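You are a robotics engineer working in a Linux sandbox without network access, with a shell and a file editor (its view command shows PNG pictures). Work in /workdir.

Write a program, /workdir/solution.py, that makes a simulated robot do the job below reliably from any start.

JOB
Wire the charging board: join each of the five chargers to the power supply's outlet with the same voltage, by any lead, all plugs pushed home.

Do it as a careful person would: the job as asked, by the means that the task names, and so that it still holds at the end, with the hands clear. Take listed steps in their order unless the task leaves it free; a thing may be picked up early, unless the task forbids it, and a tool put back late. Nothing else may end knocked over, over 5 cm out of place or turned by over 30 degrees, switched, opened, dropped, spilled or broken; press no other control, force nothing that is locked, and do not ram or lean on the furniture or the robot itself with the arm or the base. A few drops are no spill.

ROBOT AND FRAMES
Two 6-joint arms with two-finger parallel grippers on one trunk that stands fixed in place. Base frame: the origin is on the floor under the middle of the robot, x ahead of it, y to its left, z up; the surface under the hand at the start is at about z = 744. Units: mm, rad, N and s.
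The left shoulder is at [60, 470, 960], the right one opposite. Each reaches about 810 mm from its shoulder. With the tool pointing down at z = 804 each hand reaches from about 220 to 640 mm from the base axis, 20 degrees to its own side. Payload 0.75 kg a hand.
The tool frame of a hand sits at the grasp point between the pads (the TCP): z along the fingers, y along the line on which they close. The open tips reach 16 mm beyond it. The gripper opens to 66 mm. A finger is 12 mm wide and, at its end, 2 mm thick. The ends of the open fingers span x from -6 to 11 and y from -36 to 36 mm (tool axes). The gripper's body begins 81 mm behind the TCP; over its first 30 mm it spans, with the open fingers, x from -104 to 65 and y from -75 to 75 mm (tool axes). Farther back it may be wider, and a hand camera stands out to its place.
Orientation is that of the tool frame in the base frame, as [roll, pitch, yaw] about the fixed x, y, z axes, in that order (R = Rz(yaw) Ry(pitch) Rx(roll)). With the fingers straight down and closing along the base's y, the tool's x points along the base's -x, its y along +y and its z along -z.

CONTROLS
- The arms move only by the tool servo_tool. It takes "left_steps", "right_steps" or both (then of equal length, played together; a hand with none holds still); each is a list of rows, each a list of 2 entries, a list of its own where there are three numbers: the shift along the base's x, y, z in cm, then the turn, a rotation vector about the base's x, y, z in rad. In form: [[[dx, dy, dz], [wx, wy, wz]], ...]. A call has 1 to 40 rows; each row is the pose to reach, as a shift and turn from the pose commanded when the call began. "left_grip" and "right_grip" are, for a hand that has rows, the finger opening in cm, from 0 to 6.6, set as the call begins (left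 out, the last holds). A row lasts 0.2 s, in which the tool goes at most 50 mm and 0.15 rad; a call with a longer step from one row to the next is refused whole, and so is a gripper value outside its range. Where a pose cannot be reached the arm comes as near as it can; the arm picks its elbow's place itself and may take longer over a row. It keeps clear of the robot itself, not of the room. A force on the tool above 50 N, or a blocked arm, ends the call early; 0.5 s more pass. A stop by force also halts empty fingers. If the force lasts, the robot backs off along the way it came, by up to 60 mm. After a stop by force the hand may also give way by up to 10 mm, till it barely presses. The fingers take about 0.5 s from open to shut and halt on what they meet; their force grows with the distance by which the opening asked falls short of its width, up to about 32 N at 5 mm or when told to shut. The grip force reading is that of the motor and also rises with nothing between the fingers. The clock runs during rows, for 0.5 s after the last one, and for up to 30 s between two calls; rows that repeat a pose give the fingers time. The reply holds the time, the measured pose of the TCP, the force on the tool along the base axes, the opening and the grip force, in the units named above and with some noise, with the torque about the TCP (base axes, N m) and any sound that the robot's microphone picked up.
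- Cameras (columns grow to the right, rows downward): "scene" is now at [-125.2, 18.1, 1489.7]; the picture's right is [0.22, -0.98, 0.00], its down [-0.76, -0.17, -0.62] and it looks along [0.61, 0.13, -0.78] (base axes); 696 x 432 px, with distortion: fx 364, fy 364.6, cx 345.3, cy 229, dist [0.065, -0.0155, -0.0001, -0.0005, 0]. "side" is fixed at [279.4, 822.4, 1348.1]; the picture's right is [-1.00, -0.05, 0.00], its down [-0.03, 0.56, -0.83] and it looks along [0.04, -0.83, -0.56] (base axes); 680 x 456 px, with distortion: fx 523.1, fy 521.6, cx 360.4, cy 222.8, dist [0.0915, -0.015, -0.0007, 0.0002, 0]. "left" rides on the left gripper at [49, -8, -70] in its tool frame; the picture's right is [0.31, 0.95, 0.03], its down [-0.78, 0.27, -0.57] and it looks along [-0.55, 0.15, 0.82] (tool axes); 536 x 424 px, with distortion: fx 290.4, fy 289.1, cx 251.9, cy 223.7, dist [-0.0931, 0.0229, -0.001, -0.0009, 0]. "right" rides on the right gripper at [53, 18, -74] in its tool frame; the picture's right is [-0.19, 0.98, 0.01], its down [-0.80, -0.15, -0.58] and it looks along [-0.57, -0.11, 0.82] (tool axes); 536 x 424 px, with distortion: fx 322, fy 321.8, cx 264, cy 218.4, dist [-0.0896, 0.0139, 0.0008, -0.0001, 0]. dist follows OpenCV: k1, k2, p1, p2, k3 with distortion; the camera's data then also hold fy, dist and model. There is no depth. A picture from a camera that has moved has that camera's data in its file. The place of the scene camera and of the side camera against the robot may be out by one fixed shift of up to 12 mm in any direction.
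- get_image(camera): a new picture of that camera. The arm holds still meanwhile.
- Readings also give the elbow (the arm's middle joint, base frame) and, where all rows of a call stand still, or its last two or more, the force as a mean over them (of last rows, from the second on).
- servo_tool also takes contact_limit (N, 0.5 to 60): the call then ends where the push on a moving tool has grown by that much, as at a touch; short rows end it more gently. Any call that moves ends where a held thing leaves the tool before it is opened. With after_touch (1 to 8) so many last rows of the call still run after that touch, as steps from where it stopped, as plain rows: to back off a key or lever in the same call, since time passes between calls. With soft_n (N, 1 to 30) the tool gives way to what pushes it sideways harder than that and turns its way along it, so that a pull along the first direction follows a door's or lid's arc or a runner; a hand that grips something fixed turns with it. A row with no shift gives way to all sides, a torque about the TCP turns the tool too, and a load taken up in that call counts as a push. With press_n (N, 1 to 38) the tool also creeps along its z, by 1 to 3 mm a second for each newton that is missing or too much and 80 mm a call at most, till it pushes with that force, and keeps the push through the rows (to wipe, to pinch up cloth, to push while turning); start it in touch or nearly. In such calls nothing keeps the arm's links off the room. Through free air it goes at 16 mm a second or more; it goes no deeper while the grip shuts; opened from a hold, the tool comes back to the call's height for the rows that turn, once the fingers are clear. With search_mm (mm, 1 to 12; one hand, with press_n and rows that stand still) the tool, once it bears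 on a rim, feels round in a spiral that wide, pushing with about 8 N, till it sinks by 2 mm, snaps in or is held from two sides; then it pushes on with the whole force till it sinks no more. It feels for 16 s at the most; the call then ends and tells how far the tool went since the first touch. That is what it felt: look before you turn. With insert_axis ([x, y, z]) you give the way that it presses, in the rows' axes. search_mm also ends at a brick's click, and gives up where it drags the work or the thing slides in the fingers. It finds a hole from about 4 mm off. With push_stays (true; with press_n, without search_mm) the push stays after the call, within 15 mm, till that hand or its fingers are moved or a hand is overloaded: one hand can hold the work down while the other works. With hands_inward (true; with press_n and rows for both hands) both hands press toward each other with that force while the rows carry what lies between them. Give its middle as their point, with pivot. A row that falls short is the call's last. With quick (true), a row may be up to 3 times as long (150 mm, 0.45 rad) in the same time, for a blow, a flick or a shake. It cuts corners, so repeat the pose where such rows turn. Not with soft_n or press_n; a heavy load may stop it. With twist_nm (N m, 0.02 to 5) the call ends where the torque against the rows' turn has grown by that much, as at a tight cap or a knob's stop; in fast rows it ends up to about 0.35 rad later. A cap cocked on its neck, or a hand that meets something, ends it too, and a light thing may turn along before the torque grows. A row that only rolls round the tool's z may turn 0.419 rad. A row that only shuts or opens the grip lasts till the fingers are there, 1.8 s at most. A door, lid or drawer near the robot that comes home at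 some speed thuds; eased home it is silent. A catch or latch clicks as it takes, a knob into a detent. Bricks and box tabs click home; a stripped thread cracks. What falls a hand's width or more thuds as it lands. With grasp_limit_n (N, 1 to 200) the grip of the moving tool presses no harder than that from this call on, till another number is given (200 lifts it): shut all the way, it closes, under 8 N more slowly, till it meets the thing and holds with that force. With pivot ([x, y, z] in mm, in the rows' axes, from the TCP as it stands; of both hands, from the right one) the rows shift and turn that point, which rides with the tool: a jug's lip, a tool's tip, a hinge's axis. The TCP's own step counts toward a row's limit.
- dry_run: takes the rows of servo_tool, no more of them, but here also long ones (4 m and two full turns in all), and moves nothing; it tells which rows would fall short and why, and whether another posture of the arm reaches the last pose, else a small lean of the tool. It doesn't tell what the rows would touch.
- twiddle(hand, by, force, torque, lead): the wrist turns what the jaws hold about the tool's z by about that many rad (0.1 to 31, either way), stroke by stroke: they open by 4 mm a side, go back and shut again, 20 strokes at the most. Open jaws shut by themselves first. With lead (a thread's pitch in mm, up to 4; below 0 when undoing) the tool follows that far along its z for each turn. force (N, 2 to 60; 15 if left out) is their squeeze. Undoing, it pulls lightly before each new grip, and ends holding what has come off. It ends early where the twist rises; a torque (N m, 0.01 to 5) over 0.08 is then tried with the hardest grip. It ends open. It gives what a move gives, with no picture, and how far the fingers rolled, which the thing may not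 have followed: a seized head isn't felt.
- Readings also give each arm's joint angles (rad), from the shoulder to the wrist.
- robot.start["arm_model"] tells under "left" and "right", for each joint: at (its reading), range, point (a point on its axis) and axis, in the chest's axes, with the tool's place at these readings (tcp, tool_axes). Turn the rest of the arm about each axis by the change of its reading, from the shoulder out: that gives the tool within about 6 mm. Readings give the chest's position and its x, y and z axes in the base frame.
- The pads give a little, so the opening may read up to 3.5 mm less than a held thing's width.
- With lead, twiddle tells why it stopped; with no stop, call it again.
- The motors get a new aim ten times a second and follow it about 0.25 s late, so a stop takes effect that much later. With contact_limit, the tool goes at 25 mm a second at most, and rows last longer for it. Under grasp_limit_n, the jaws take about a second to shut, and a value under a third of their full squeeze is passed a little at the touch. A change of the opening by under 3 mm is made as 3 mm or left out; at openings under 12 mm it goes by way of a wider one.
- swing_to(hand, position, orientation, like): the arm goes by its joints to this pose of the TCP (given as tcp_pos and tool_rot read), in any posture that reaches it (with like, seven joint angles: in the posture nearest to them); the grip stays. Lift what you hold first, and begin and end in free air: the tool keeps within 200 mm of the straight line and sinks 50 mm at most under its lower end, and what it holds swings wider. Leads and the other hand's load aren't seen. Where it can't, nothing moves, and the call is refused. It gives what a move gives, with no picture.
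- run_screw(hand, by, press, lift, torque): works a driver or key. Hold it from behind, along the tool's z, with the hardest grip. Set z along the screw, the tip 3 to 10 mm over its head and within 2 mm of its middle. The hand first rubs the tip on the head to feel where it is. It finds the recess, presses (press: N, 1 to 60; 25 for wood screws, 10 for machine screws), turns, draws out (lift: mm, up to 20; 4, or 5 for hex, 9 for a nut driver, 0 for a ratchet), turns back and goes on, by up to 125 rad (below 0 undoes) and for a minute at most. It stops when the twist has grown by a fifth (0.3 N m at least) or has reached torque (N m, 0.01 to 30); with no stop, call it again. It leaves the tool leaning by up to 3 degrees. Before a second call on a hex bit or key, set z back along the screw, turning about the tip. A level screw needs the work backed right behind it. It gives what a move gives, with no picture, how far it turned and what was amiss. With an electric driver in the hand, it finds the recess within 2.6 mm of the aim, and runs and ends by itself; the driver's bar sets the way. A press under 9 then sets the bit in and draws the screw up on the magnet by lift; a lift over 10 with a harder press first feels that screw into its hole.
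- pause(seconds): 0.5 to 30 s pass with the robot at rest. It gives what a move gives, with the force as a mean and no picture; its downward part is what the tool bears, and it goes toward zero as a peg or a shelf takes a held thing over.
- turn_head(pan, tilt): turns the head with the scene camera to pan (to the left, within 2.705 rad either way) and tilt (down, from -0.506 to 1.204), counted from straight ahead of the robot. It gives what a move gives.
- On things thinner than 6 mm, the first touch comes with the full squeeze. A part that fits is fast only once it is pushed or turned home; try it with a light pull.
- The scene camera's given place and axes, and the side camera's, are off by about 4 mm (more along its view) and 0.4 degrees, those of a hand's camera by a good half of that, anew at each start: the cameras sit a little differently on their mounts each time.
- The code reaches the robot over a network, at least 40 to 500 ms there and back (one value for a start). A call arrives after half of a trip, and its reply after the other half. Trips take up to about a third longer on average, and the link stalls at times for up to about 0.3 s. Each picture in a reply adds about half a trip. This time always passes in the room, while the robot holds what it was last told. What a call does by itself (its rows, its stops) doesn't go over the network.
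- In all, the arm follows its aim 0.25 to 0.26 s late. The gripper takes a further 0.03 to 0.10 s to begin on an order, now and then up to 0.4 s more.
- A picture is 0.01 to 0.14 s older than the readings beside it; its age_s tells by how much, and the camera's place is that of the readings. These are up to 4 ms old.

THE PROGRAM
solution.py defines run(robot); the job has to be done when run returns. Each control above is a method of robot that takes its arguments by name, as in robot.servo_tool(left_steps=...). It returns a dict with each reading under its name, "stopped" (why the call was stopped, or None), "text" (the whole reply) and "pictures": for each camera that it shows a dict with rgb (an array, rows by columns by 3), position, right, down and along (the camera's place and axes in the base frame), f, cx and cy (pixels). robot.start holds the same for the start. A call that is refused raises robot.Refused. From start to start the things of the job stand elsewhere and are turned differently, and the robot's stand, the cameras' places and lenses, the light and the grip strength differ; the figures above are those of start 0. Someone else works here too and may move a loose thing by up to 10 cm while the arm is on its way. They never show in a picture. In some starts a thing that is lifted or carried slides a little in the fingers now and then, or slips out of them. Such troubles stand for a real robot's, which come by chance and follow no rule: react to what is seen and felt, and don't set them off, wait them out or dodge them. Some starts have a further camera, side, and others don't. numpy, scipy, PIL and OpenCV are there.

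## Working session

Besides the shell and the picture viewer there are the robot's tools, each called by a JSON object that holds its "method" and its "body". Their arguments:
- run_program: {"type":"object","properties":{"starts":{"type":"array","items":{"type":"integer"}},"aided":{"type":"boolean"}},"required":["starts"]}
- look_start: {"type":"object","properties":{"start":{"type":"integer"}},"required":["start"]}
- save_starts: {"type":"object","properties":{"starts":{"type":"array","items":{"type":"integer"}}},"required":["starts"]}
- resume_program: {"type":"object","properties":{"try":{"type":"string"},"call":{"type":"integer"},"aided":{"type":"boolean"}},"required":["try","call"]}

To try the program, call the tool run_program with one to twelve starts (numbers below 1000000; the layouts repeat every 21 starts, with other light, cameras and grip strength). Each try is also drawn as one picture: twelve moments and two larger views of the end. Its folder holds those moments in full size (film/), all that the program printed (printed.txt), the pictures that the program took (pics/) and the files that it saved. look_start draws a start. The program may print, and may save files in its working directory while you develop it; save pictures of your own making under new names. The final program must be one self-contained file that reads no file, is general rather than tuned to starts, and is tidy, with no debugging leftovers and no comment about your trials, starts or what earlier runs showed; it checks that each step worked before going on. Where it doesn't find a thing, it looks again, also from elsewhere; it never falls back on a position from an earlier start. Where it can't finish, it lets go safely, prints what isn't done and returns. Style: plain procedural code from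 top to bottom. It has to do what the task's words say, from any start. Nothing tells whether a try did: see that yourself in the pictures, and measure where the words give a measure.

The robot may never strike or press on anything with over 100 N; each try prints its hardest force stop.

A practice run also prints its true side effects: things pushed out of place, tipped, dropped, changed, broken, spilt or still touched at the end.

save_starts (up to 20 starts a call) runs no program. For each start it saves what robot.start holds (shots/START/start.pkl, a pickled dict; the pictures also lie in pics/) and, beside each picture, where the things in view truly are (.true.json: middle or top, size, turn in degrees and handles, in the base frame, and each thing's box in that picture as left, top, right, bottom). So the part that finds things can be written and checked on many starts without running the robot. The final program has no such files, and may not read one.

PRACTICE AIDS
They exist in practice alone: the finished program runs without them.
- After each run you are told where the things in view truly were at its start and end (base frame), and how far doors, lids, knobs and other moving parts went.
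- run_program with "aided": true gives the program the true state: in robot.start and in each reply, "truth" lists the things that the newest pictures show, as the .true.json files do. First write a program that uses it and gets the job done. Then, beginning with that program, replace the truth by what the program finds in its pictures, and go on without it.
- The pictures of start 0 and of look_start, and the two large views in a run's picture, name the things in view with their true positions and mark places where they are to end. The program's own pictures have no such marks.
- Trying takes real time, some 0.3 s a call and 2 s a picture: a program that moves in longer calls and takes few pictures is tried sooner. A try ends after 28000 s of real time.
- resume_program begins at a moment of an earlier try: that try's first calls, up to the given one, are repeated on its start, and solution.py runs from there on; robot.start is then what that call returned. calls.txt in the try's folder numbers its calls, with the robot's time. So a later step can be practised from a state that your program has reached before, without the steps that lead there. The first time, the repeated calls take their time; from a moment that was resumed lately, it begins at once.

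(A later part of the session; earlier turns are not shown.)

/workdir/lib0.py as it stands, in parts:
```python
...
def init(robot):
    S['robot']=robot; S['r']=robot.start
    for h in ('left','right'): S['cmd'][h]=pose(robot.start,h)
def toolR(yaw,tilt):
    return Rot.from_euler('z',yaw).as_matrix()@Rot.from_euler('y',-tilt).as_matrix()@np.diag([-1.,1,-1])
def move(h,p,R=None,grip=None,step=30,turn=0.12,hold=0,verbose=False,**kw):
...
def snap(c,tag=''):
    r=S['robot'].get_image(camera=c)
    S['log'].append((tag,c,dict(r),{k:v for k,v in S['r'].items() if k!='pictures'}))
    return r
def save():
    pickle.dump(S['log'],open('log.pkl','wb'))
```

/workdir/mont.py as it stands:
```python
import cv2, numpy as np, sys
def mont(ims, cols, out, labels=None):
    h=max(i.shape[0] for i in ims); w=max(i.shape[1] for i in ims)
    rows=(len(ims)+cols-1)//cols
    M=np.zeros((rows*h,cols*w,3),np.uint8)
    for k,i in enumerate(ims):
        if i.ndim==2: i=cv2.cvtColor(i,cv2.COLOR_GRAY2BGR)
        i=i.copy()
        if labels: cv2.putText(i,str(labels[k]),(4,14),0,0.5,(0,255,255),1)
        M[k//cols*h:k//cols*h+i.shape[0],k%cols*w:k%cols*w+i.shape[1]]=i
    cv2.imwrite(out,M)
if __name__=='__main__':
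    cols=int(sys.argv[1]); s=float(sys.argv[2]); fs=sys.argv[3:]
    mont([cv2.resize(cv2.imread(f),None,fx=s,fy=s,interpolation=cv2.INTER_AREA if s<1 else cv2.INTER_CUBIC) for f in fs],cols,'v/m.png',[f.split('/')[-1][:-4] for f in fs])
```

View /workdir/v/m.png

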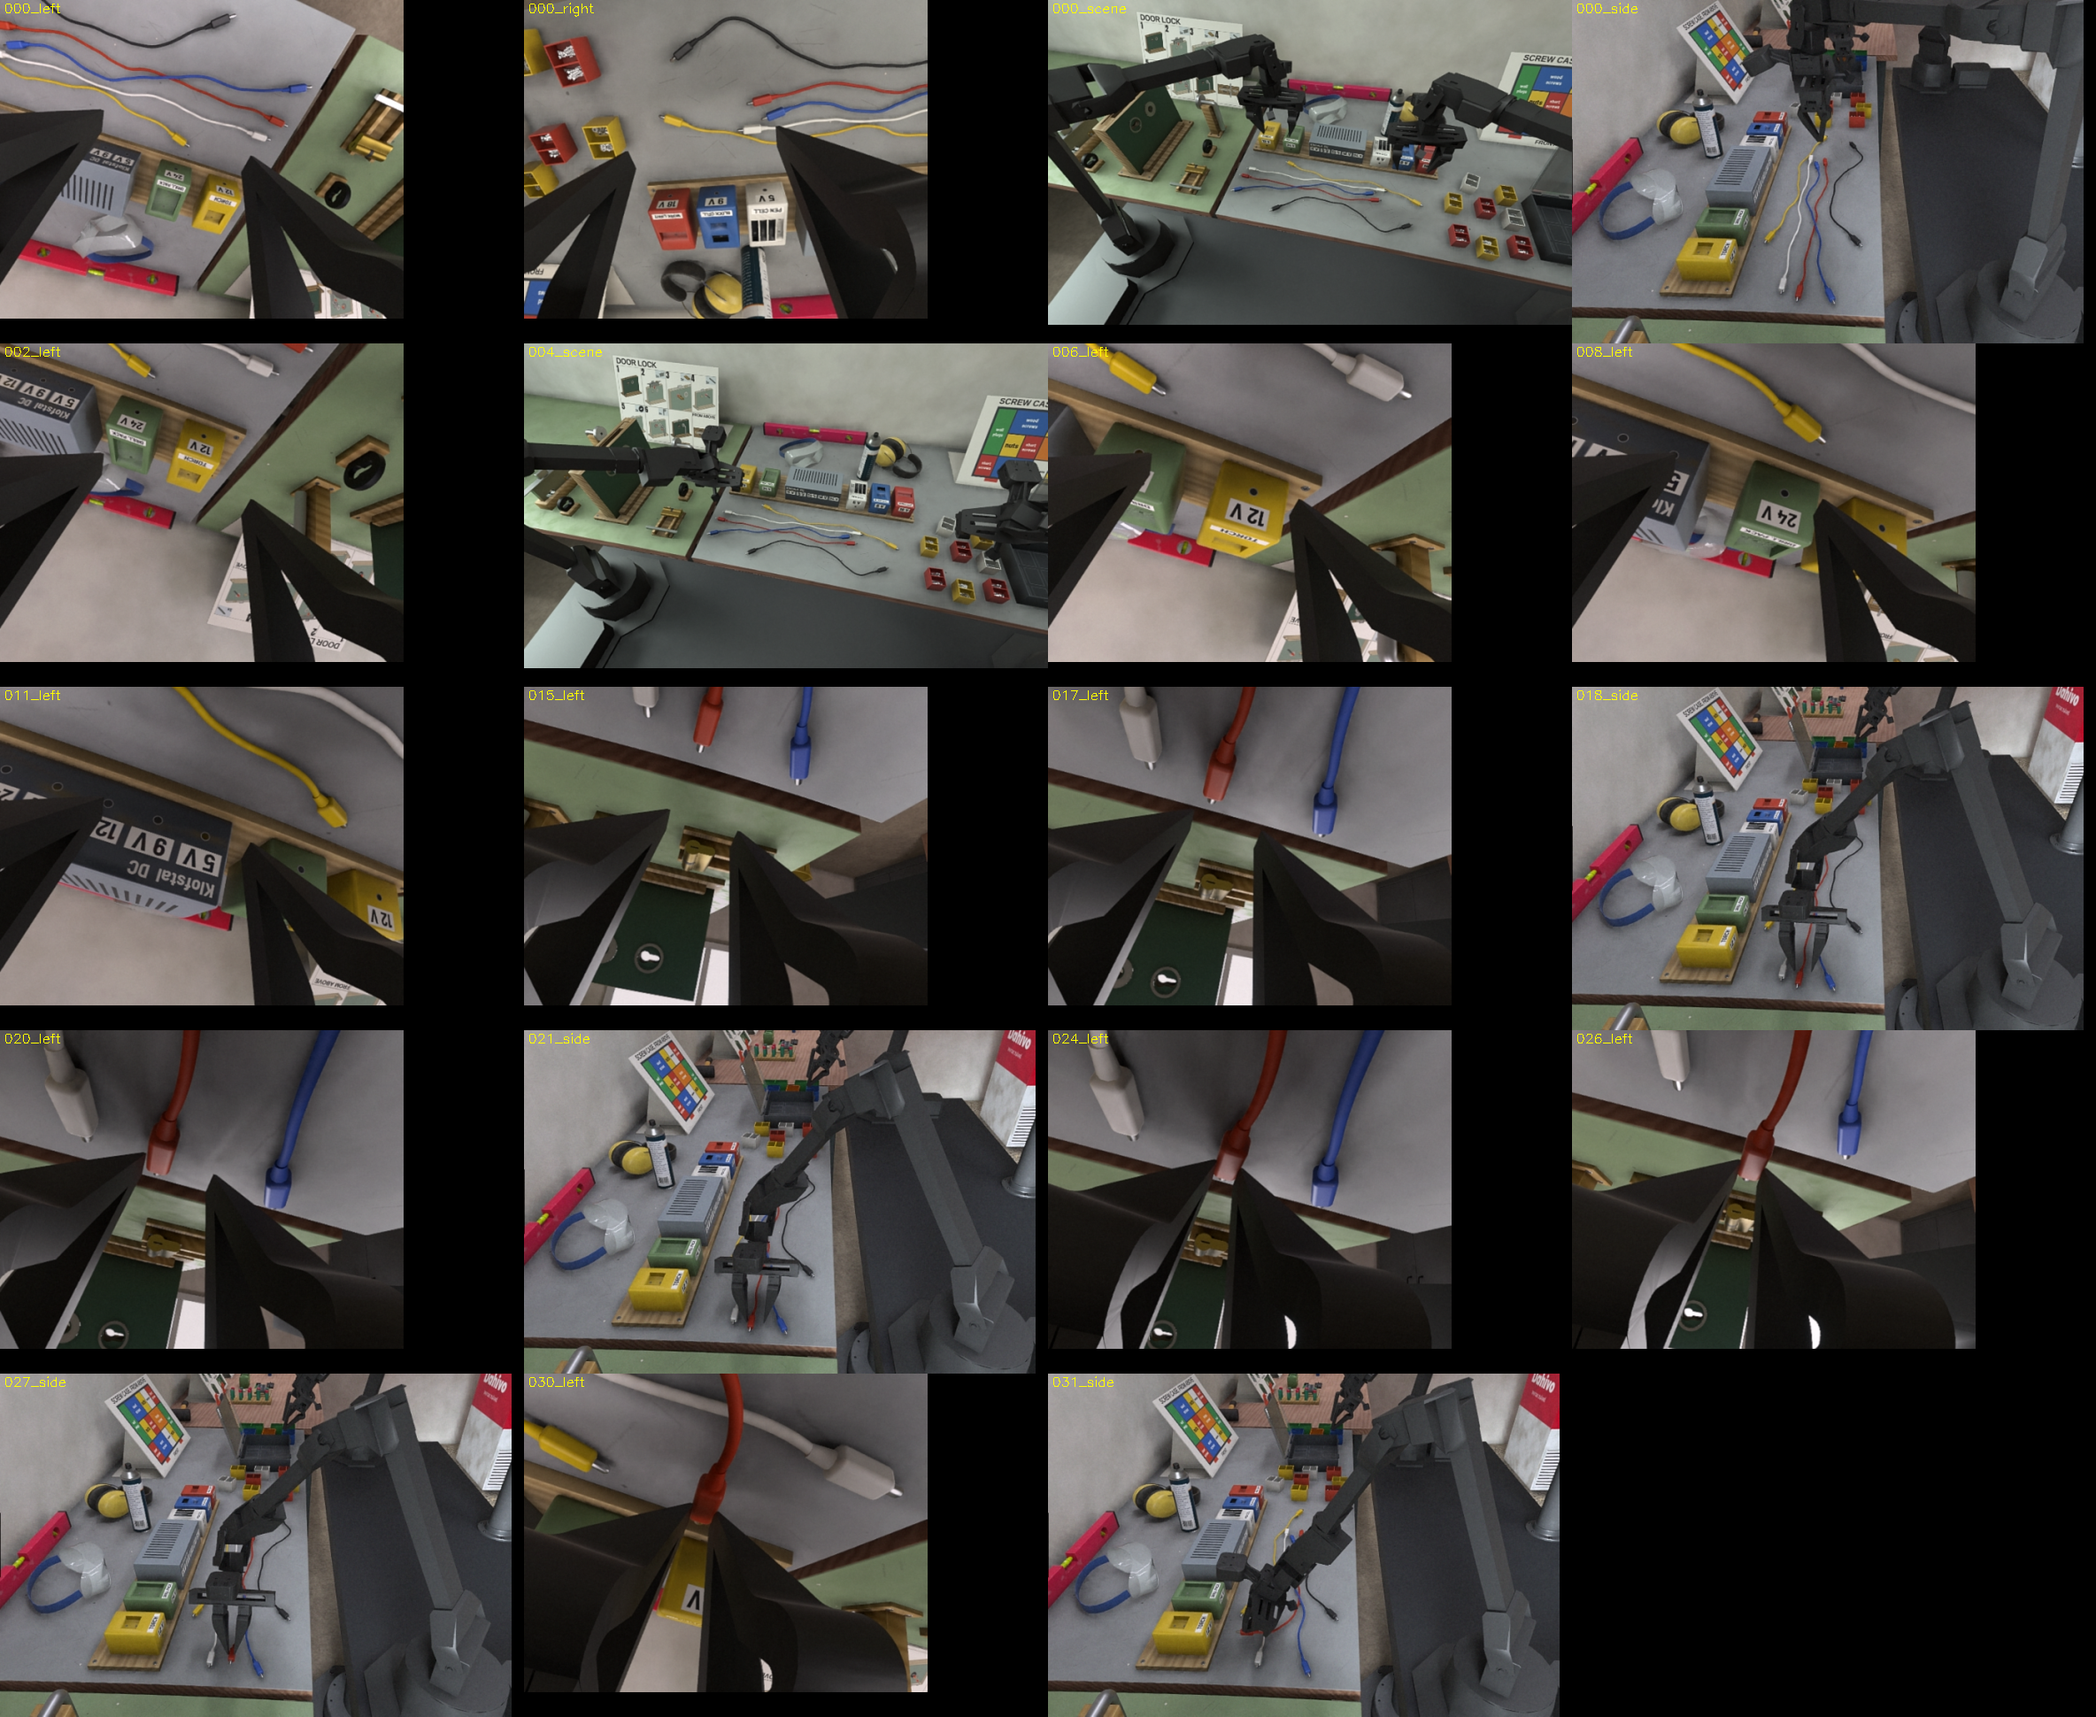

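```bash
cd /workdir; python3 -c "
from mont import *
mont([cv2.resize((255*(cv2.imread(f'runs/003_start0/pics/{c}_left.png')[::-1,::-1]/255)**0.7).astype('uint8'),None,fx=1.7,fy=1.7,interpolation=cv2.INTER_CUBIC) for c in ['006','011','024','030']],2,'v/b.png')
"
cat > e2.py <<'E'
def run(robot):
    init(robot)
    move('right',[300,-350,1000],toolR(0,0.5))
    for y,t,x,z,yaw in ((300,35,440,830,0),(240,20,450,860,0),(180,35,440,830,0),(120,20,450,860,-10),(60,35,440,830,0),(0,40,440,830,-20),(-60,45,400,840,-30),(100,10,480,950,0),(250,0,520,930,0),(150,45,360,830,0),(80,45,330,830,-10)):
        move('left',[x,y,z],toolR(np.radians(yaw),np.radians(t)),hold=1); snap('left')
    move('left',[300,350,1000],toolR(0,0.5))
    snap('scene'); snap('side')
    for y,t,x,z,yaw in ((-190,35,440,830,0),(-140,20,450,860,0),(-80,35,440,830,0),(-20,25,450,860,10),(40,40,440,830,10),(100,45,400,840,30),(-80,10,480,950,0),(-200,0,520,950,0),(-100,45,360,830,0),(0,45,330,830,10)):
        move('right',[x,y,z],toolR(np.radians(yaw),np.radians(t)),hold=1); snap('right')
    save()
E
cat lib0.py e2.py > solution.py
```

```text
(no output)
```

View /workdir/v/b.png

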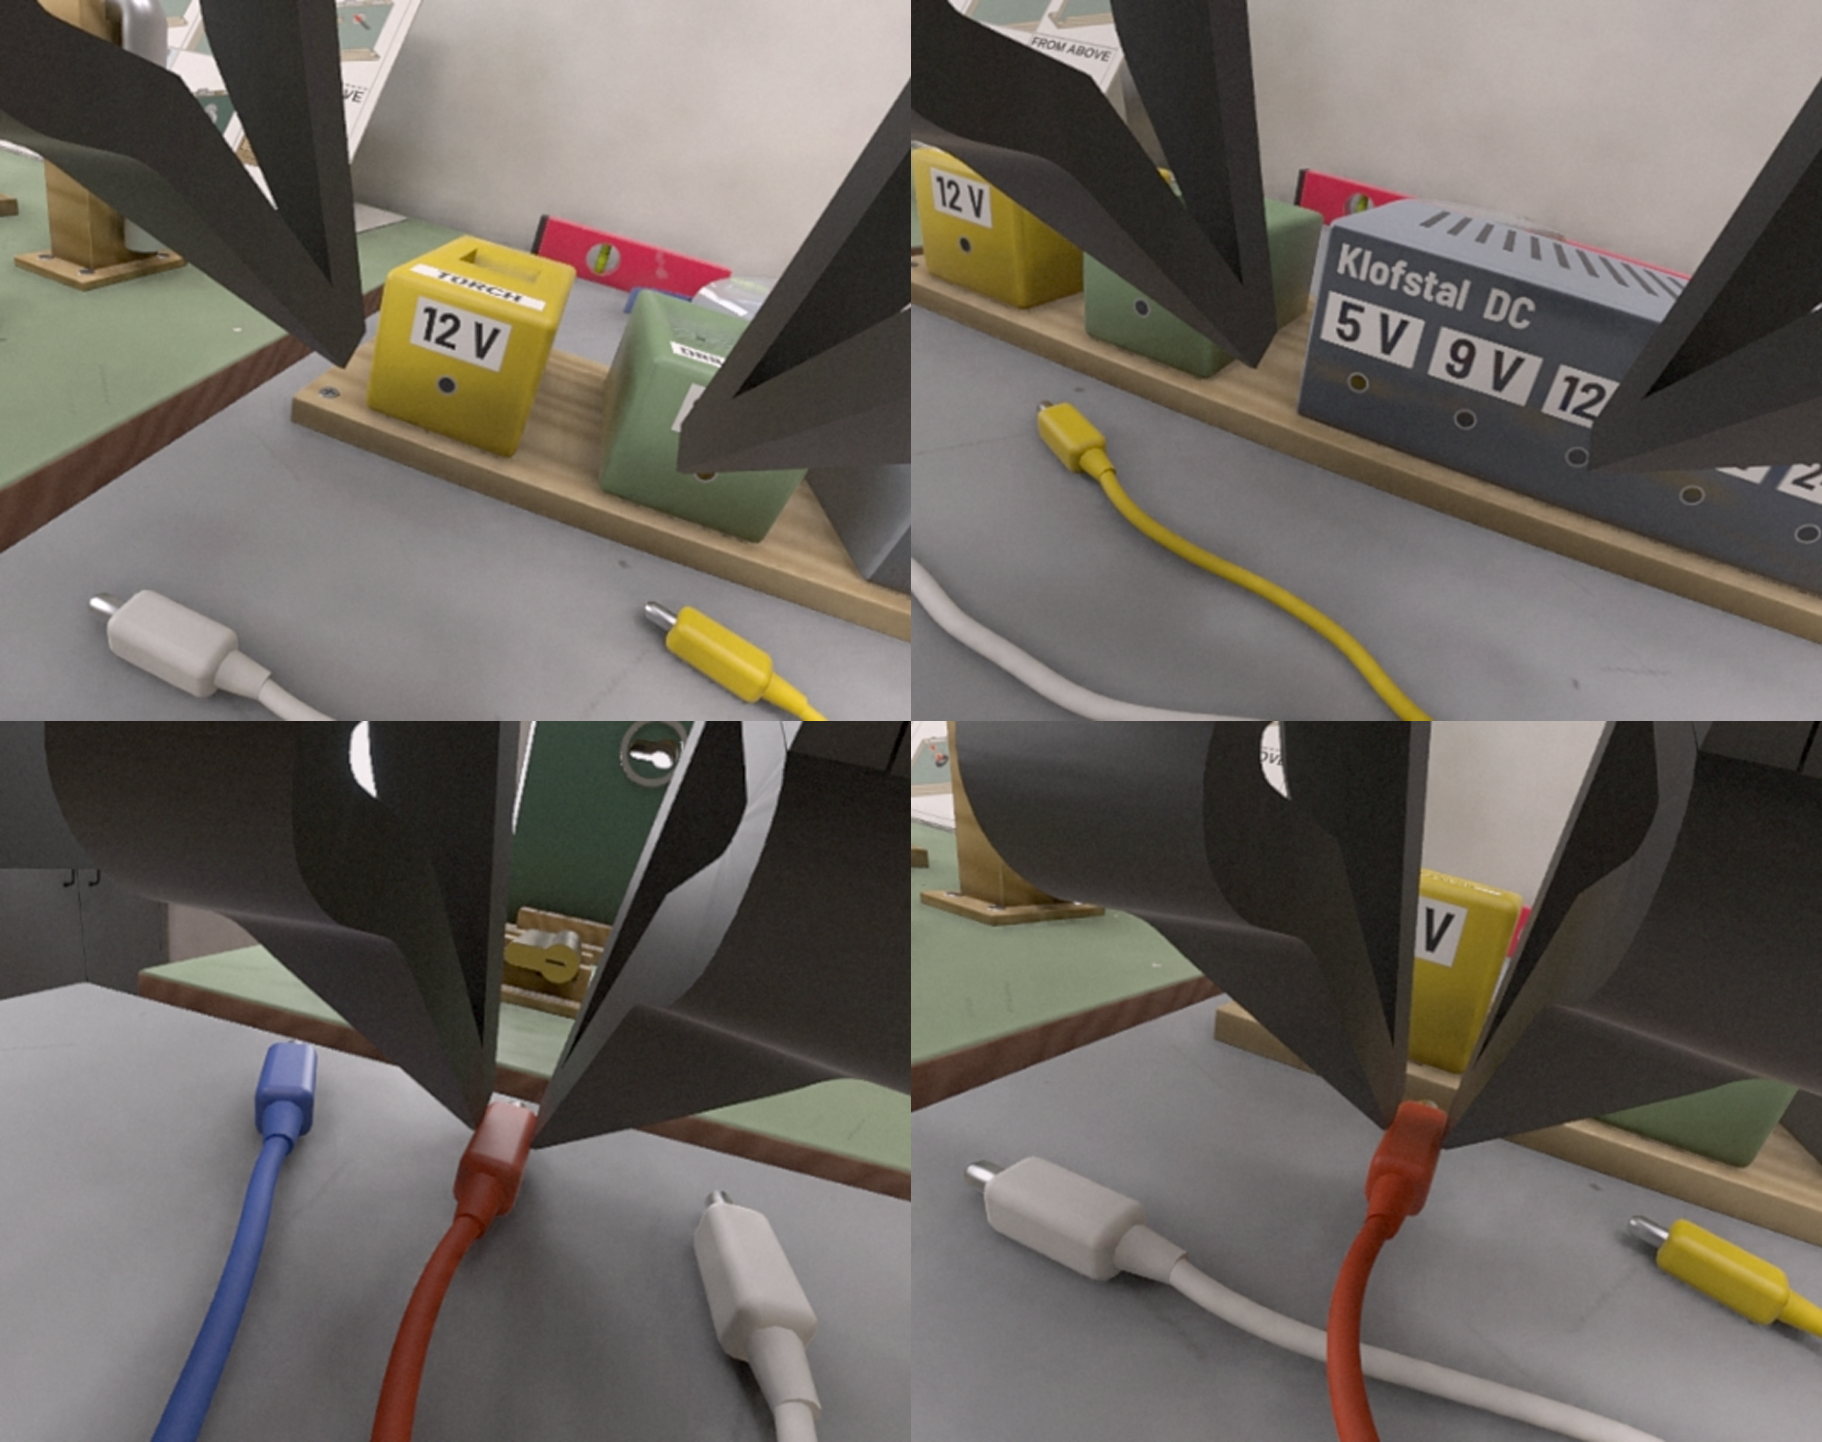

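{"method": "run_program", "body": {"starts": [0], "aided": true}}

```text
start 0: the program ran to its end; ended at 50 s after 46 calls; force stops 0; side effects: none; picture: runs/004_start0/film.png
truly, at the start (base frame, mm): black lead middle [324.0, 22.0, 747.0]; black barrel plug middle [289.0, 219.0, 750.0], turned -37.0 degrees; black barrel plug middle [309.0, -176.0, 750.0], turned -121.0 degrees; red lead middle [381.0, 137.0, 747.0]; red barrel plug middle [389.0, 356.0, 750.0], turned -7.0 degrees; red barrel plug middle [382.0, -81.0, 750.0], turned 26.0 degrees; white lead middle [423.0, 122.0, 747.0]; white barrel plug middle [422.0, 341.0, 750.0], turned -166.0 degrees; white barrel plug middle [424.0, -97.0, 750.0], turned 25.0 degrees; blue lead middle [383.0, 150.0, 748.0]; blue barrel plug middle [332.0, 360.0, 750.0], turned -117.0 degrees; blue barrel plug middle [404.0, -63.0, 750.0], turned -76.0 degrees; yellow lead middle [442.0, 3.0, 747.0]; yellow barrel plug middle [474.0, 217.0, 750.0], turned -151.0 degrees; yellow barrel plug middle [399.0, -208.0, 750.0], turned -27.0 degrees; insert box middle [301.0, -313.0, 765.0], turned -87.0 degrees
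truly, at the end (base frame, mm): black lead middle [324.0, 22.0, 747.0]; black barrel plug middle [289.0, 219.0, 750.0], turned -37.0 degrees; black barrel plug middle [309.0, -176.0, 750.0], turned -121.0 degrees; red lead middle [381.0, 137.0, 747.0]; red barrel plug middle [389.0, 356.0, 750.0], turned -7.0 degrees; red barrel plug middle [382.0, -81.0, 750.0], turned 26.0 degrees; white lead middle [423.0, 122.0, 747.0]; white barrel plug middle [422.0, 341.0, 750.0], turned -166.0 degrees; white barrel plug middle [424.0, -97.0, 750.0], turned 25.0 degrees; blue lead middle [383.0, 150.0, 748.0]; blue barrel plug middle [332.0, 360.0, 750.0], turned -117.0 degrees; blue barrel plug middle [404.0, -63.0, 750.0], turned -76.0 degrees; yellow lead middle [442.0, 3.0, 747.0]; yellow barrel plug middle [474.0, 217.0, 750.0], turned -151.0 degrees; yellow barrel plug middle [399.0, -208.0, 750.0], turned -27.0 degrees; square spindle middle [299.0, 522.0, 764.0], turned -90.0 degrees
3  4.5] [0.68 0.   0.58] F [2.5, 2.6, 1.7] op 66.1 0.1 None
left t 4.8 cmd [440. 300. 830.] err [-0.8 -2.   5.9] [-0.4  -0.46 -0.6 ] F [1.1, -1.9, 1.2] op 66.1 0.1 None
left t 6.7 cmd [450. 240. 860.] err [-3.7  4.5  0.6] [ 0.09  0.   -0.  ] F [-5.3, 4.2, 0.3] op 66.1 0.0 None
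left t 8.5 cmd [440. 180. 830.] err [1.5 1.4 5.1] [-0.31 -0.47 -0.31] F [0.4, -1.5, 2.5] op 66.1 0.0 None
left t 10.2 cmd [450. 120. 860.] err [-5.5  1.  -1.2] [ 0.24  0.25 -0.22] F [-5.5, 5.5, 0.7] op 66.1 0.1 None
left t 12.0 cmd [440.  60. 830.] err [-3.   3.7 -2.6] [ 0.5   0.1  -0.26] F [-4.1, 6.2, 2.7] op 66.1 0.1 None
left t 13.8 cmd [440.   0. 830.] err [-0.1  6.1 -2.5] [ 0.15 -0.05  0.22] F [-2.5, 4.3, 2.0] op 66.1 0.0 None
left t 15.5 cmd [400. -60. 840.] err [-0.9  5.7 -4.5] [ 0.41  0.58 -0.05] F [-3.4, 7.4, 2.5] op 66.1 0.0 None
left t 18.1 cmd [480. 100. 950.] err [-4.1  0.7 -3.4] [ 0.2   0.32 -0.06] F [-8.5, 7.2, -2.0] op 66.1 0.1 None
left t 20.4 cmd [520. 250. 930.] err [ -0.5   0.1 -10.9] [0.43 0.8  0.49] F [9.4, -5.7, 0.3] op 66.1 0.1 None
left t 23.2 cmd [360. 150. 830.] err [ 0.9 -0.1  4.3] [-0.35 -0.49 -0.61] F [1.5, -1.2, 2.0] op 66.1 0.0 None
left t 25.0 cmd [330.  80. 830.] err [0.3 5.  0.8] [ 0.11 -0.23  0.03] F [-1.3, 5.9, 2.1] op 66.1 0.0 None
left t 28.1 cmd [ 300.  350. 1000.] err [-2.8  0.1 -2.5] [ 0.33  0.06 -0.31] F [-0.9, -1.6, -4.5] op 66.1 0.1 None
right t 31.5 cmd [ 440. -190.  830.] err [-2.7 -6.4 -0.1] [-0.17  0.22  0.26] F [-3.2, -3.9, 3.1] op 66.1 0.1 None
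right t 33.3 cmd [ 450. -140.  860.] err [-5.6 -1.4 -0.4] [0.3  0.18 0.72] F [-5.2, -4.6, 0.2] op 66.1 0.0 None
right t 35.1 cmd [440. -80. 830.] err [-2.  -5.3 -1.2] [-0.31  0.28  0.62] F [-3.6, -5.8, 2.5] op 66.1 0.0 None
right t 36.8 cmd [450. -20. 860.] err [-4.5 -1.1 -3.4] [-0.16  0.4   0.77] F [-6.7, -7.4, 1.7] op 66.1 0.0 None
right t 38.6 cmd [440.  40. 830.] err [-2.1 -4.2 -4.2] [-0.25  0.49  0.56] F [-3.9, -8.9, 1.8] op 66.1 0.1 None
right t 40.4 cmd [400. 100. 840.] err [  0.5  -5.3 -12. ] [-0.81  0.68  0.34] F [0.1, 1.4, -1.1] op 66.1 0.1 None
right t 43.1 cmd [480. -80. 950.] err [-0.6 -3.1 -2.8] [0.02 0.09 0.1 ] F [-8.9, -9.6, -2.4] op 66.1 0.1 None
right t 45.3 cmd [ 520. -200.  950.] err [ -1.   -0.5 -12.1] [-0.43  1.2  -0.32] F [2.0, 1.1, -3.2] op 66.1 0.0 None
right t 48.0 cmd [ 360. -100.  830.] err [1.2 0.2 5.3] [ 0.59 -0.32  0.91] F [1.2, 1.3, 2.6] op 66.1 0.1 None
right t 50.0 cmd [330.   0. 830.] err [ 0.4 -5.3  0. ] [0.02 0.03 0.31] F [-1.4, -6.9, 3.0] op 66.1 0.1 None
```

```bash
cd /workdir; python3 -c "
from mont import *
import pickle
L=pickle.load(open('runs/004_start0/log.pkl','rb'))
ims=[];lab=[]
for k,(t,c,r,q) in enumerate(L):
    if c in('left','right'): ims.append(cv2.resize(r['pictures'][c]['rgb'][::-1,::-1,::-1],None,fx=.7,fy=.7,interpolation=cv2.INTER_AREA)); lab.append(k)
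mont(ims,5,'v/b.png',lab)
print({k:v for k,v in L[0][2]['pictures']['left'].items() if k!='rgb'})
print(L[0][2]['truth'][:2])
"
```

```text
{'position': array([357.9, 291.4, 864.2]), 'right': array([-0.2237,  0.951 , -0.2137]), 'down': array([0.3089, 0.2771, 0.9099]), 'along': array([ 0.9244,  0.1376, -0.3556]), 'f': 290.4, 'cx': 251.9, 'cy': 223.7, 'fy': 289.1, 'dist': array([-0.0931,  0.0229, -0.001 , -0.0009,  0.    ]), 'model': 'radial', 'age_s': 0.032}
[{'name': 'black lead', 'centre': [324.0, 22.0, 747.0], 'corners': [[299.0, -159.0, 750.0], [299.0, -159.0, 750.0], [302.0, 203.0, 750.0], [302.0, 203.0, 750.0]], 'top_z': 750.0}, {'name': 'black barrel plug', 'centre': [289.0, 219.0, 750.0], 'size': [11.0, 11.0, 44.0], 'yaw': -37.0, 'tilt': 90, 'foot_top_z': [744.0, 756.0]}]
```

View /workdir/v/b.png

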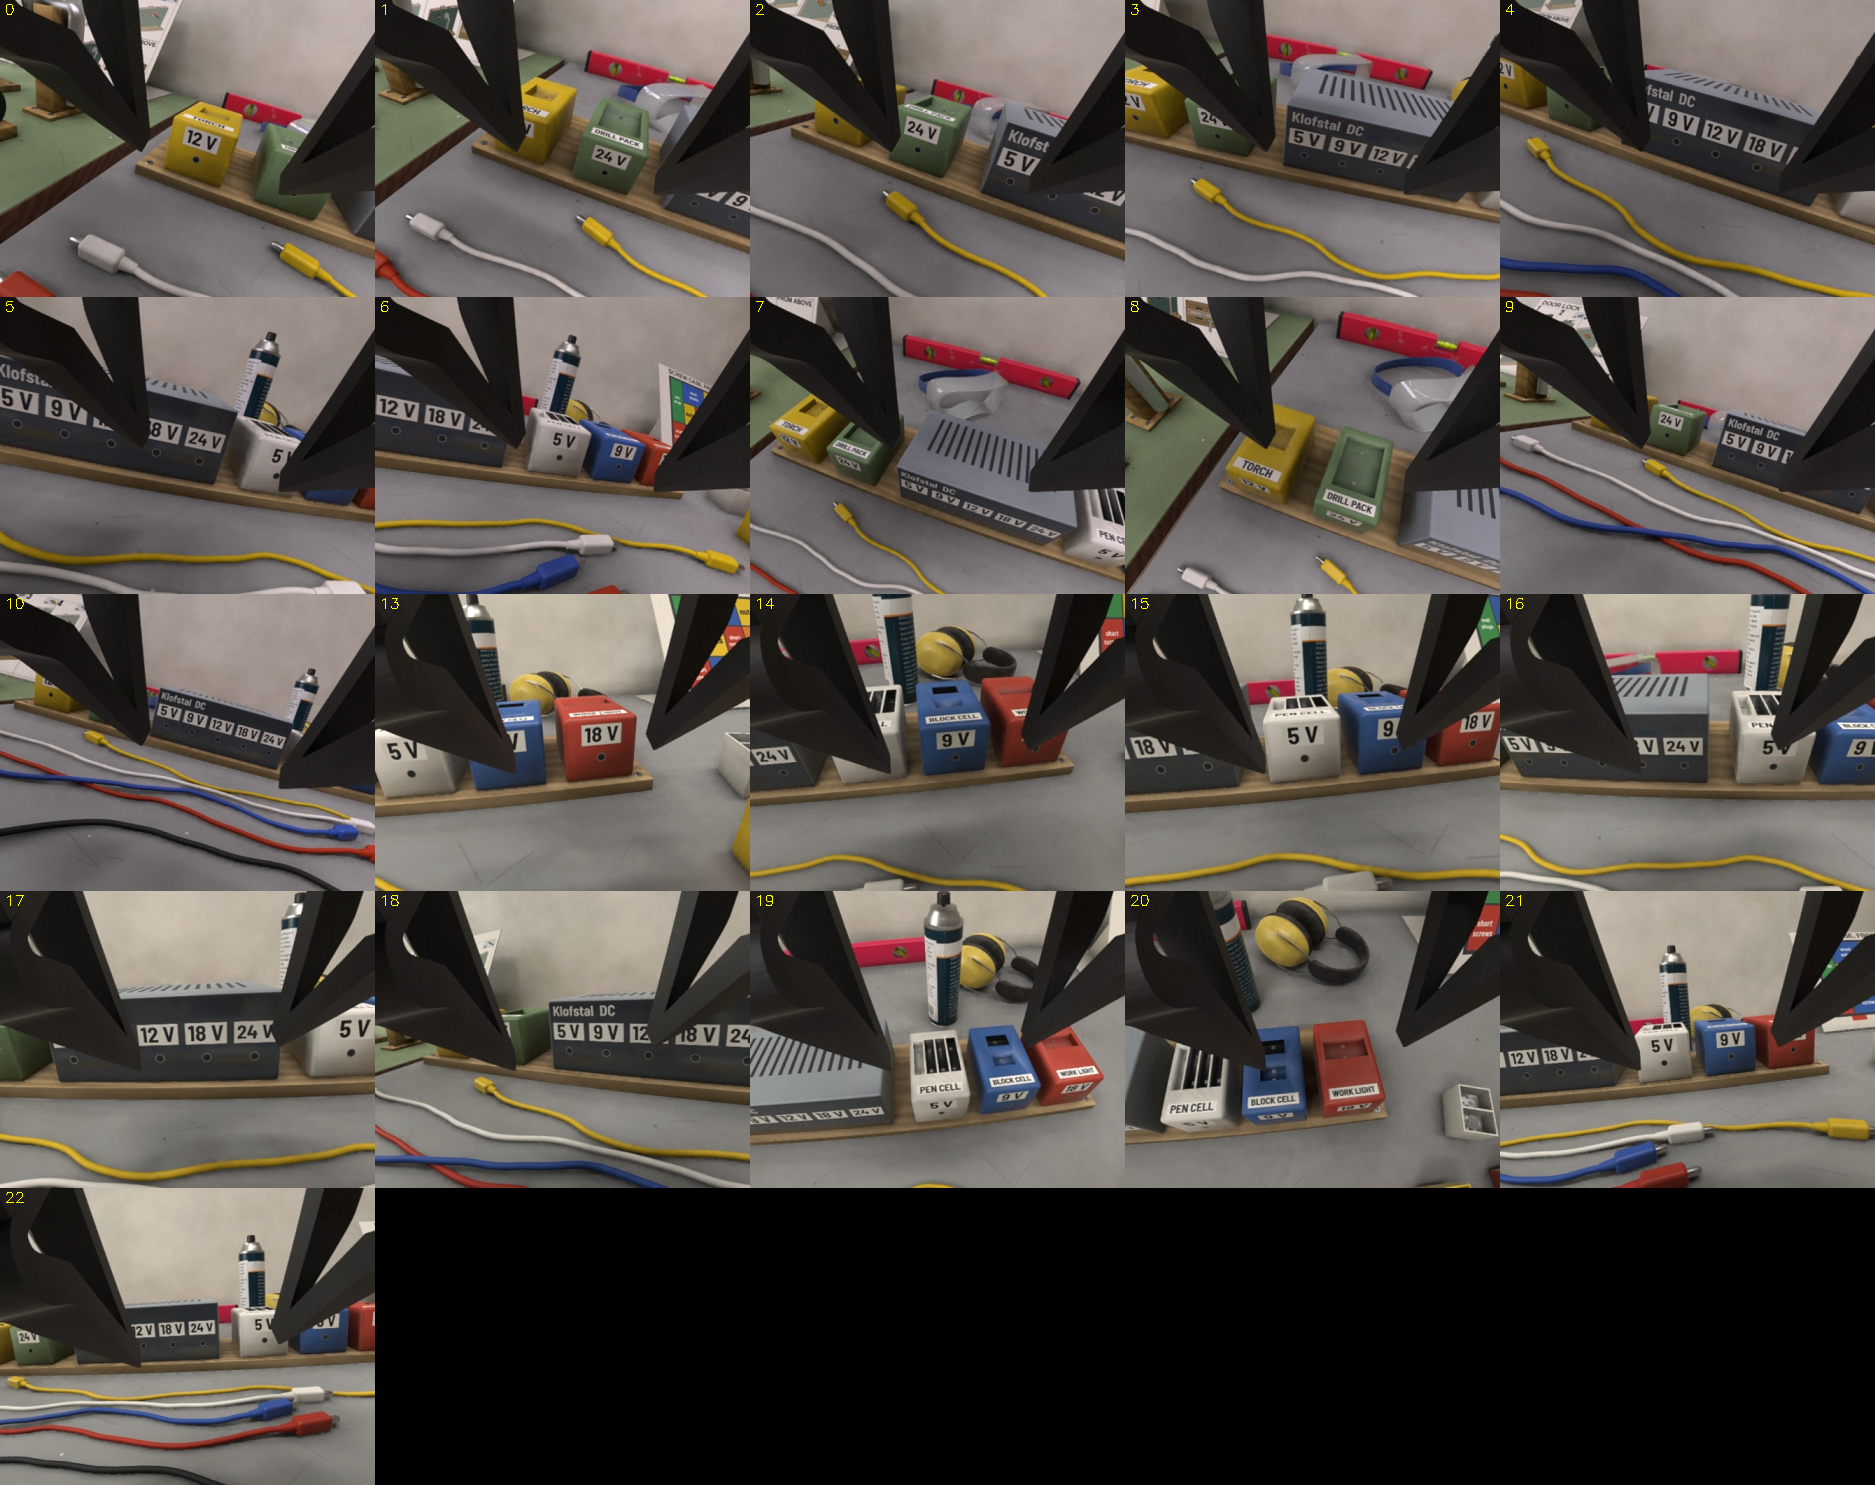

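```bash
cd /workdir; cat > geo.py <<'E'
import numpy as np, cv2, pickle, json
from scipy.spatial.transform import Rotation as Rot
from scipy.optimize import least_squares
from mont import mont
np.set_printoptions(precision=2, suppress=True, linewidth=200)
def cam(p):
    return dict(p=np.array(p['position'],float),R=Rot.from_matrix(np.array([p['right'],p['down'],p['along']]).T).as_matrix(),K=np.array([[p['f'],0,p['cx']],[0,p['fy'],p['cy']],[0,0,1.]]),d=np.array(p['dist'],float),rgb=p.get('rgb'))
def proj(c,P):
    q=(np.asarray(P,float)-c['p'])@c['R']; z=np.maximum(q[...,2],1)
    x=q[...,0]/z; y=q[...,1]/z; r=np.minimum(x*x+y*y,3); k=c['d']
    g=1+k[0]*r+k[1]*r*r
    u=x*g+2*k[2]*x*y+k[3]*(r+2*x*x); v=y*g+k[2]*(r+2*y*y)+2*k[3]*x*y
    return np.stack([u*c['K'][0,0]+c['K'][0,2],v*c['K'][1,1]+c['K'][1,2]],-1)
def rays(c,uv):
    n=cv2.undistortPoints(np.array(uv,float).reshape(-1,1,2),c['K'],c['d']).reshape(-1,2)
    return np.c_[n,np.ones(len(n))]@c['R'].T
def moved(c,x):
    return dict(c,p=c['p']+x[:3],R=Rot.from_rotvec(x[3:6]).as_matrix()@c['R'])
def warp(c,P):
    m=proj(c,P).astype('float32'); return cv2.remap(c['rgb'],m[...,0],m[...,1],cv2.INTER_CUBIC)
def fit_true(i,name):
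    d=pickle.load(open(f'shots/{i}/start.pkl','rb')); c=cam(d['pictures'][name])
    T=[t for t in json.load(open(f'shots/{i}/pics/000_{name}.true.json'))['things'] if 'box' in t and 'plug' in t['name']]
    P=np.array([t['centre'] for t in T]); U=np.array([[(t['box'][0]+t['box'][2])/2,(t['box'][1]+t['box'][3])/2] for t in T])
    return c,P,U
E
python3 - <<'E'
from geo import *
for name in ('scene','side','left','right'):
  for i in range(12):
    c,P,U=fit_true(i,name)
    if len(P)==0: continue
    r=rays(c,U); Q=c['p']+r*((P[:,2]-c['p'][2])/r[:,2])[:,None]
    print(name,i,len(P),(Q-P).mean(0)[:2],(Q-P).std(0)[:2],P[:,2].min())
L=pickle.load(open('runs/004_start0/log.pkl','rb'))
ims=[]
for k in (11,12):
    c=cam(L[k][2]['pictures'][L[k][1]])
    X,Y=np.meshgrid(np.arange(650,230,-.5),np.arange(450,-350,-.5),indexing='ij')
    ims.append(warp(c,np.stack([X,Y,X*0+750],-1))[:,:,::-1])
mont(ims,1,'v/b.png')
E
```

```text
scene 0 10 [ 0.56 -6.2 ] [2.57 0.53] 750.0
scene 1 10 [-4.2  -8.74] [0.77 0.77] 747.0
scene 2 10 [-3.1  10.09] [0.9  0.72] 753.0
scene 3 10 [ 4.99 -2.4 ] [0.99 0.96] 754.0
scene 4 10 [2.41 6.24] [0.74 0.88] 745.0
scene 5 10 [-0.69  1.01] [2.   1.32] 741.0
scene 6 10 [-3.52 -6.89] [1.58 0.78] 742.0
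scene 7 10 [-0.3  -3.33] [0.95 1.39] 753.0
scene 8 10 [  0.62 -14.7 ] [1.98 3.51] 745.0
scene 9 10 [-3.62  3.22] [2.15 2.16] 752.0
scene 10 10 [ 2.18 -6.74] [1.34 0.4 ] 737.0
scene 11 10 [-3.97 -7.89] [0.71 0.76] 742.0
side 0 10 [-4.19 -3.16] [0.83 1.03] 750.0
side 1 10 [-3.52 -6.27] [0.65 1.19] 747.0
side 2 10 [-7.09 13.5 ] [0.85 1.9 ] 753.0
side 3 10 [5.59 7.16] [0.77 3.18] 754.0
side 4 10 [ 2.55 -5.57] [1.21 3.02] 745.0
side 5 10 [8.89 5.95] [1.02 1.64] 741.0
side 6 10 [  4.19 -11.09] [1.08 0.72] 742.0
side 7 10 [-3.37 -5.  ] [0.97 0.84] 753.0
side 8 10 [-6.6  -4.76] [0.6 0.8] 745.0
side 9 10 [-9.74  1.3 ] [0.48 1.46] 752.0
side 10 10 [-5.66 -5.64] [0.84 0.9 ] 737.0
side 11 10 [-6.48 -9.24] [1.47 1.36] 742.0
left 0 8 [ 3.16 22.55] [2.44 4.81] 750.0
left 1 4 [-13.49  -8.15] [2.29 3.48] 747.0
left 2 6 [ 4.14 14.02] [2.26 1.91] 753.0
left 3 7 [ -1.28 -20.08] [7.27 5.07] 754.0
left 4 5 [ 2.09 13.62] [8.94 3.19] 745.0
left 5 6 [ -5.26 -18.29] [6.67 4.08] 741.0
left 6 6 [ 2.12 -0.95] [1.84 5.05] 742.0
left 7 7 [ 1.97 -7.73] [6.79 2.91] 753.0
left 8 7 [10.38 -3.58] [3.88 3.54] 745.0
left 9 7 [14.17  8.59] [16.   11.11] 752.0
left 10 8 [-0.79 -6.28] [12.34  4.95] 737.0
left 11 8 [  9.39 -32.59] [1.79 8.48] 742.0
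right 0 5 [12.74 -2.06] [4.43 3.09] 750.0
right 1 4 [ 10.92 -17.36] [2.09 1.15] 747.0
right 2 7 [-5.62 -5.03] [8.7  6.47] 753.0
right 3 5 [ 4.76 18.93] [3.5  5.07] 754.0
right 4 9 [ 3.7  14.55] [6.04 5.63] 745.0
right 5 6 [-6.04 11.42] [8.09 4.37] 741.0
right 6 8 [12.18 20.12] [8.7  4.37] 742.0
right 7 7 [12.76 -4.88] [2.54 2.33] 753.0
right 8 6 [ 10.34 -25.88] [ 1.91 11.95] 745.0
right 9 4 [-9.86 10.2 ] [3.49 3.17] 752.0
right 10 2 [-0.06  1.82] [0.99 0.13] 737.0
right 11 5 [ 7.78 16.59] [0.83 0.73] 742.0
```

View /workdir/v/b.png

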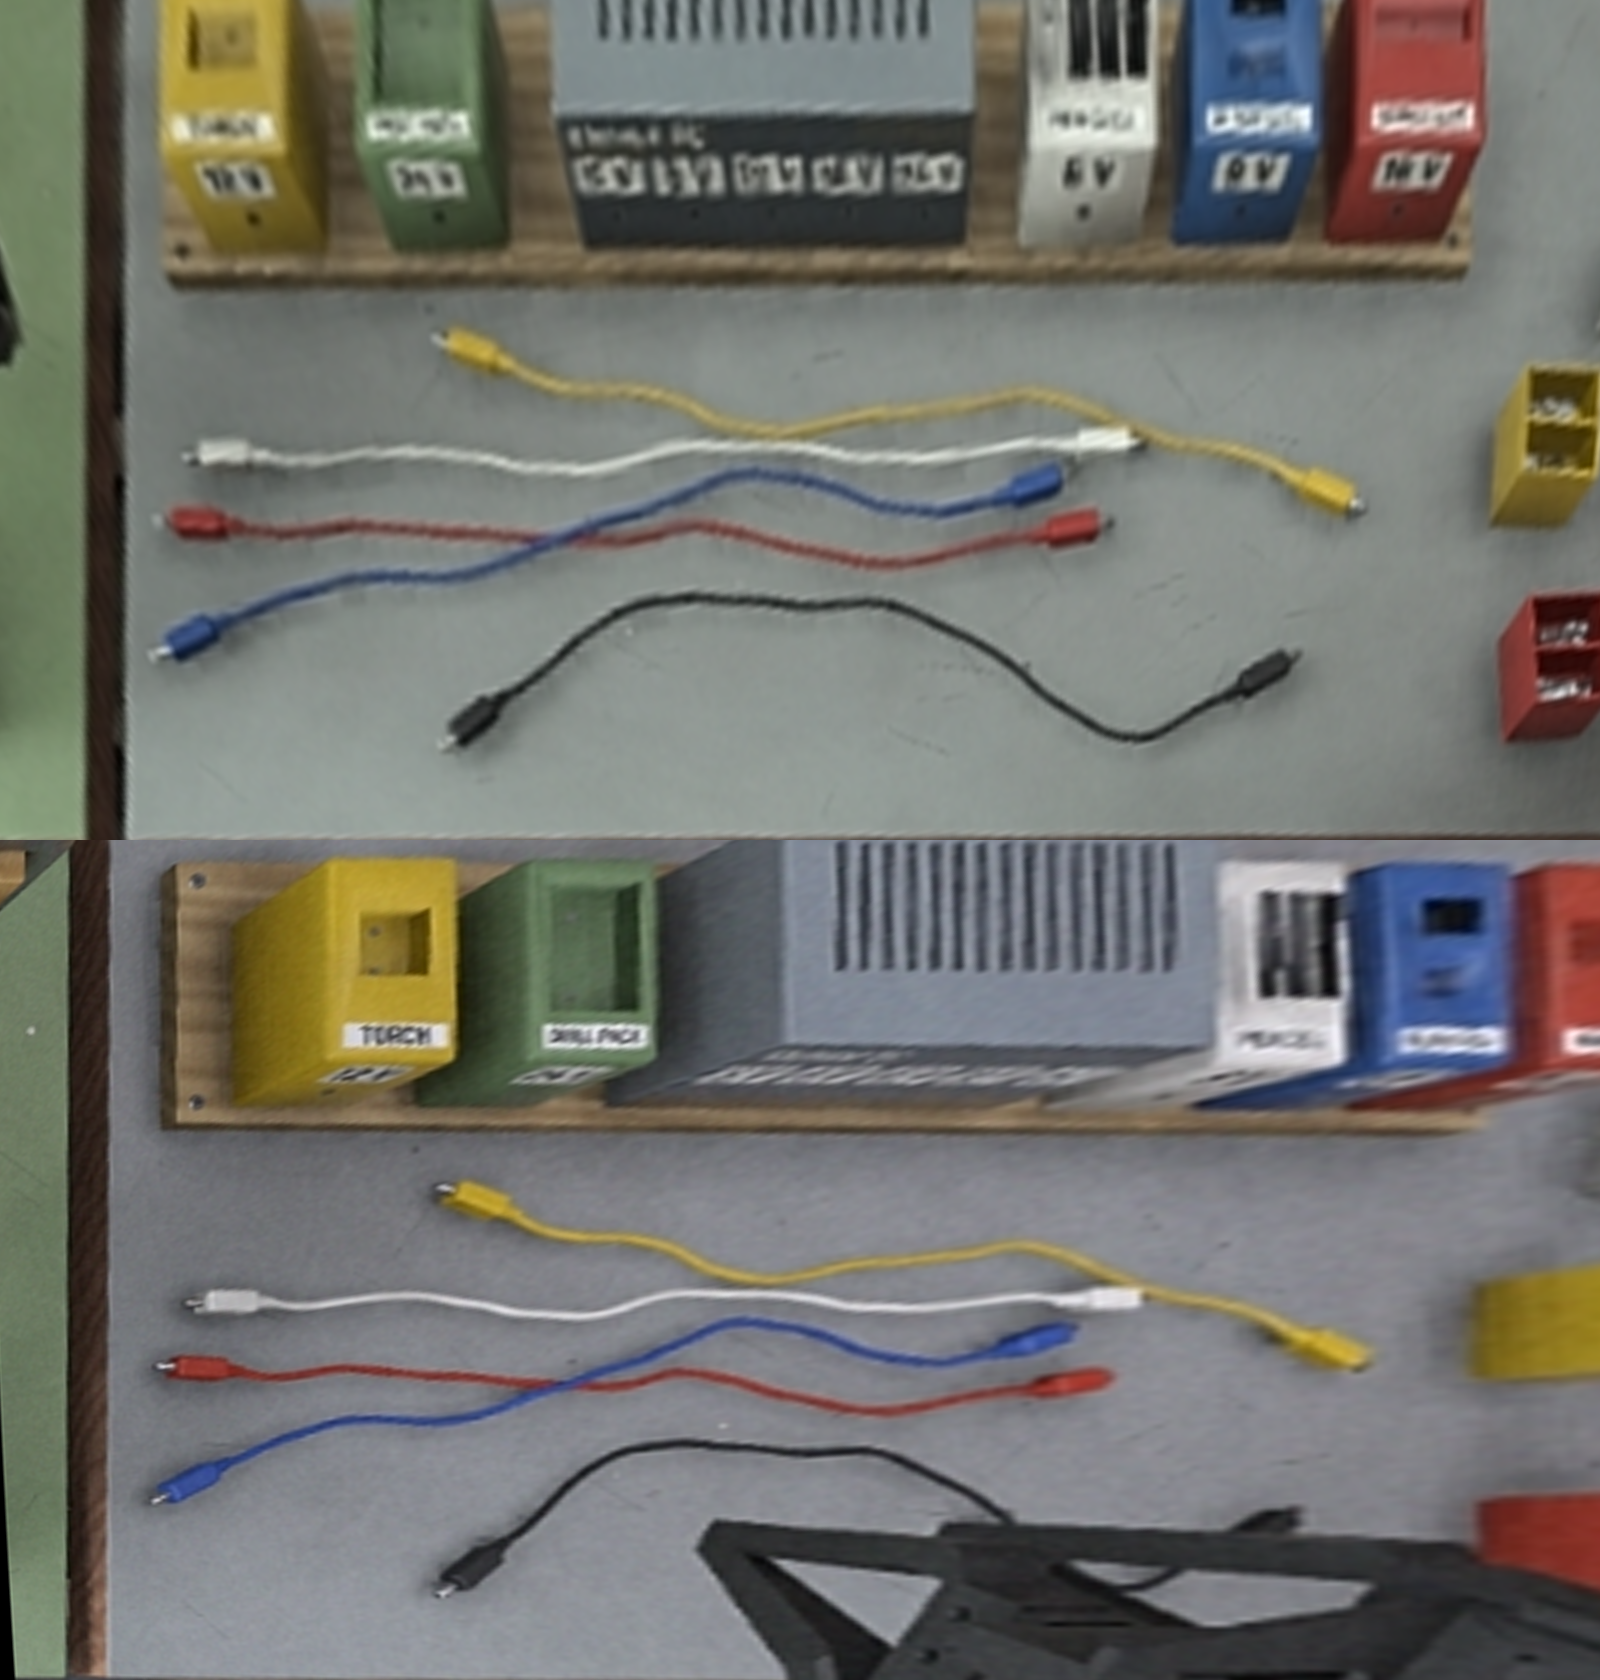

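```bash
cd /workdir; python3 - <<'E'
from geo import *
L=pickle.load(open('runs/004_start0/log.pkl','rb'))
ims=[];lab=[]
for k in (11,0,2,3,4,10,13,15,17,22):
    c=cam(L[k][2]['pictures'][L[k][1]])
    if k==11: c['p']+=[0,6,0]
    Z,Y=np.meshgrid(np.arange(830,740,-.4),np.arange(400,-300,-.4),indexing='ij')
    im=warp(c,np.stack([Z*0+520,Y,Z],-1))[:,:,::-1].copy()
    if k==11:
        for y in range(400,-300,-50): cv2.putText(im,f'|{y}',(int((400-y)/.4)-2,220),0,.4,(0,0,255))
        for z in range(830,740,-10): cv2.putText(im,f'_{z}',(0,int((830-z)/.4)),0,.4,(0,0,255))
    ims.append(im[:225 if k==11 else 225]);lab.append(k)
mont([ims[i] for i in (0,1,4,7,8)],1,'v/b.png')
E
```

```text
(no output)
```

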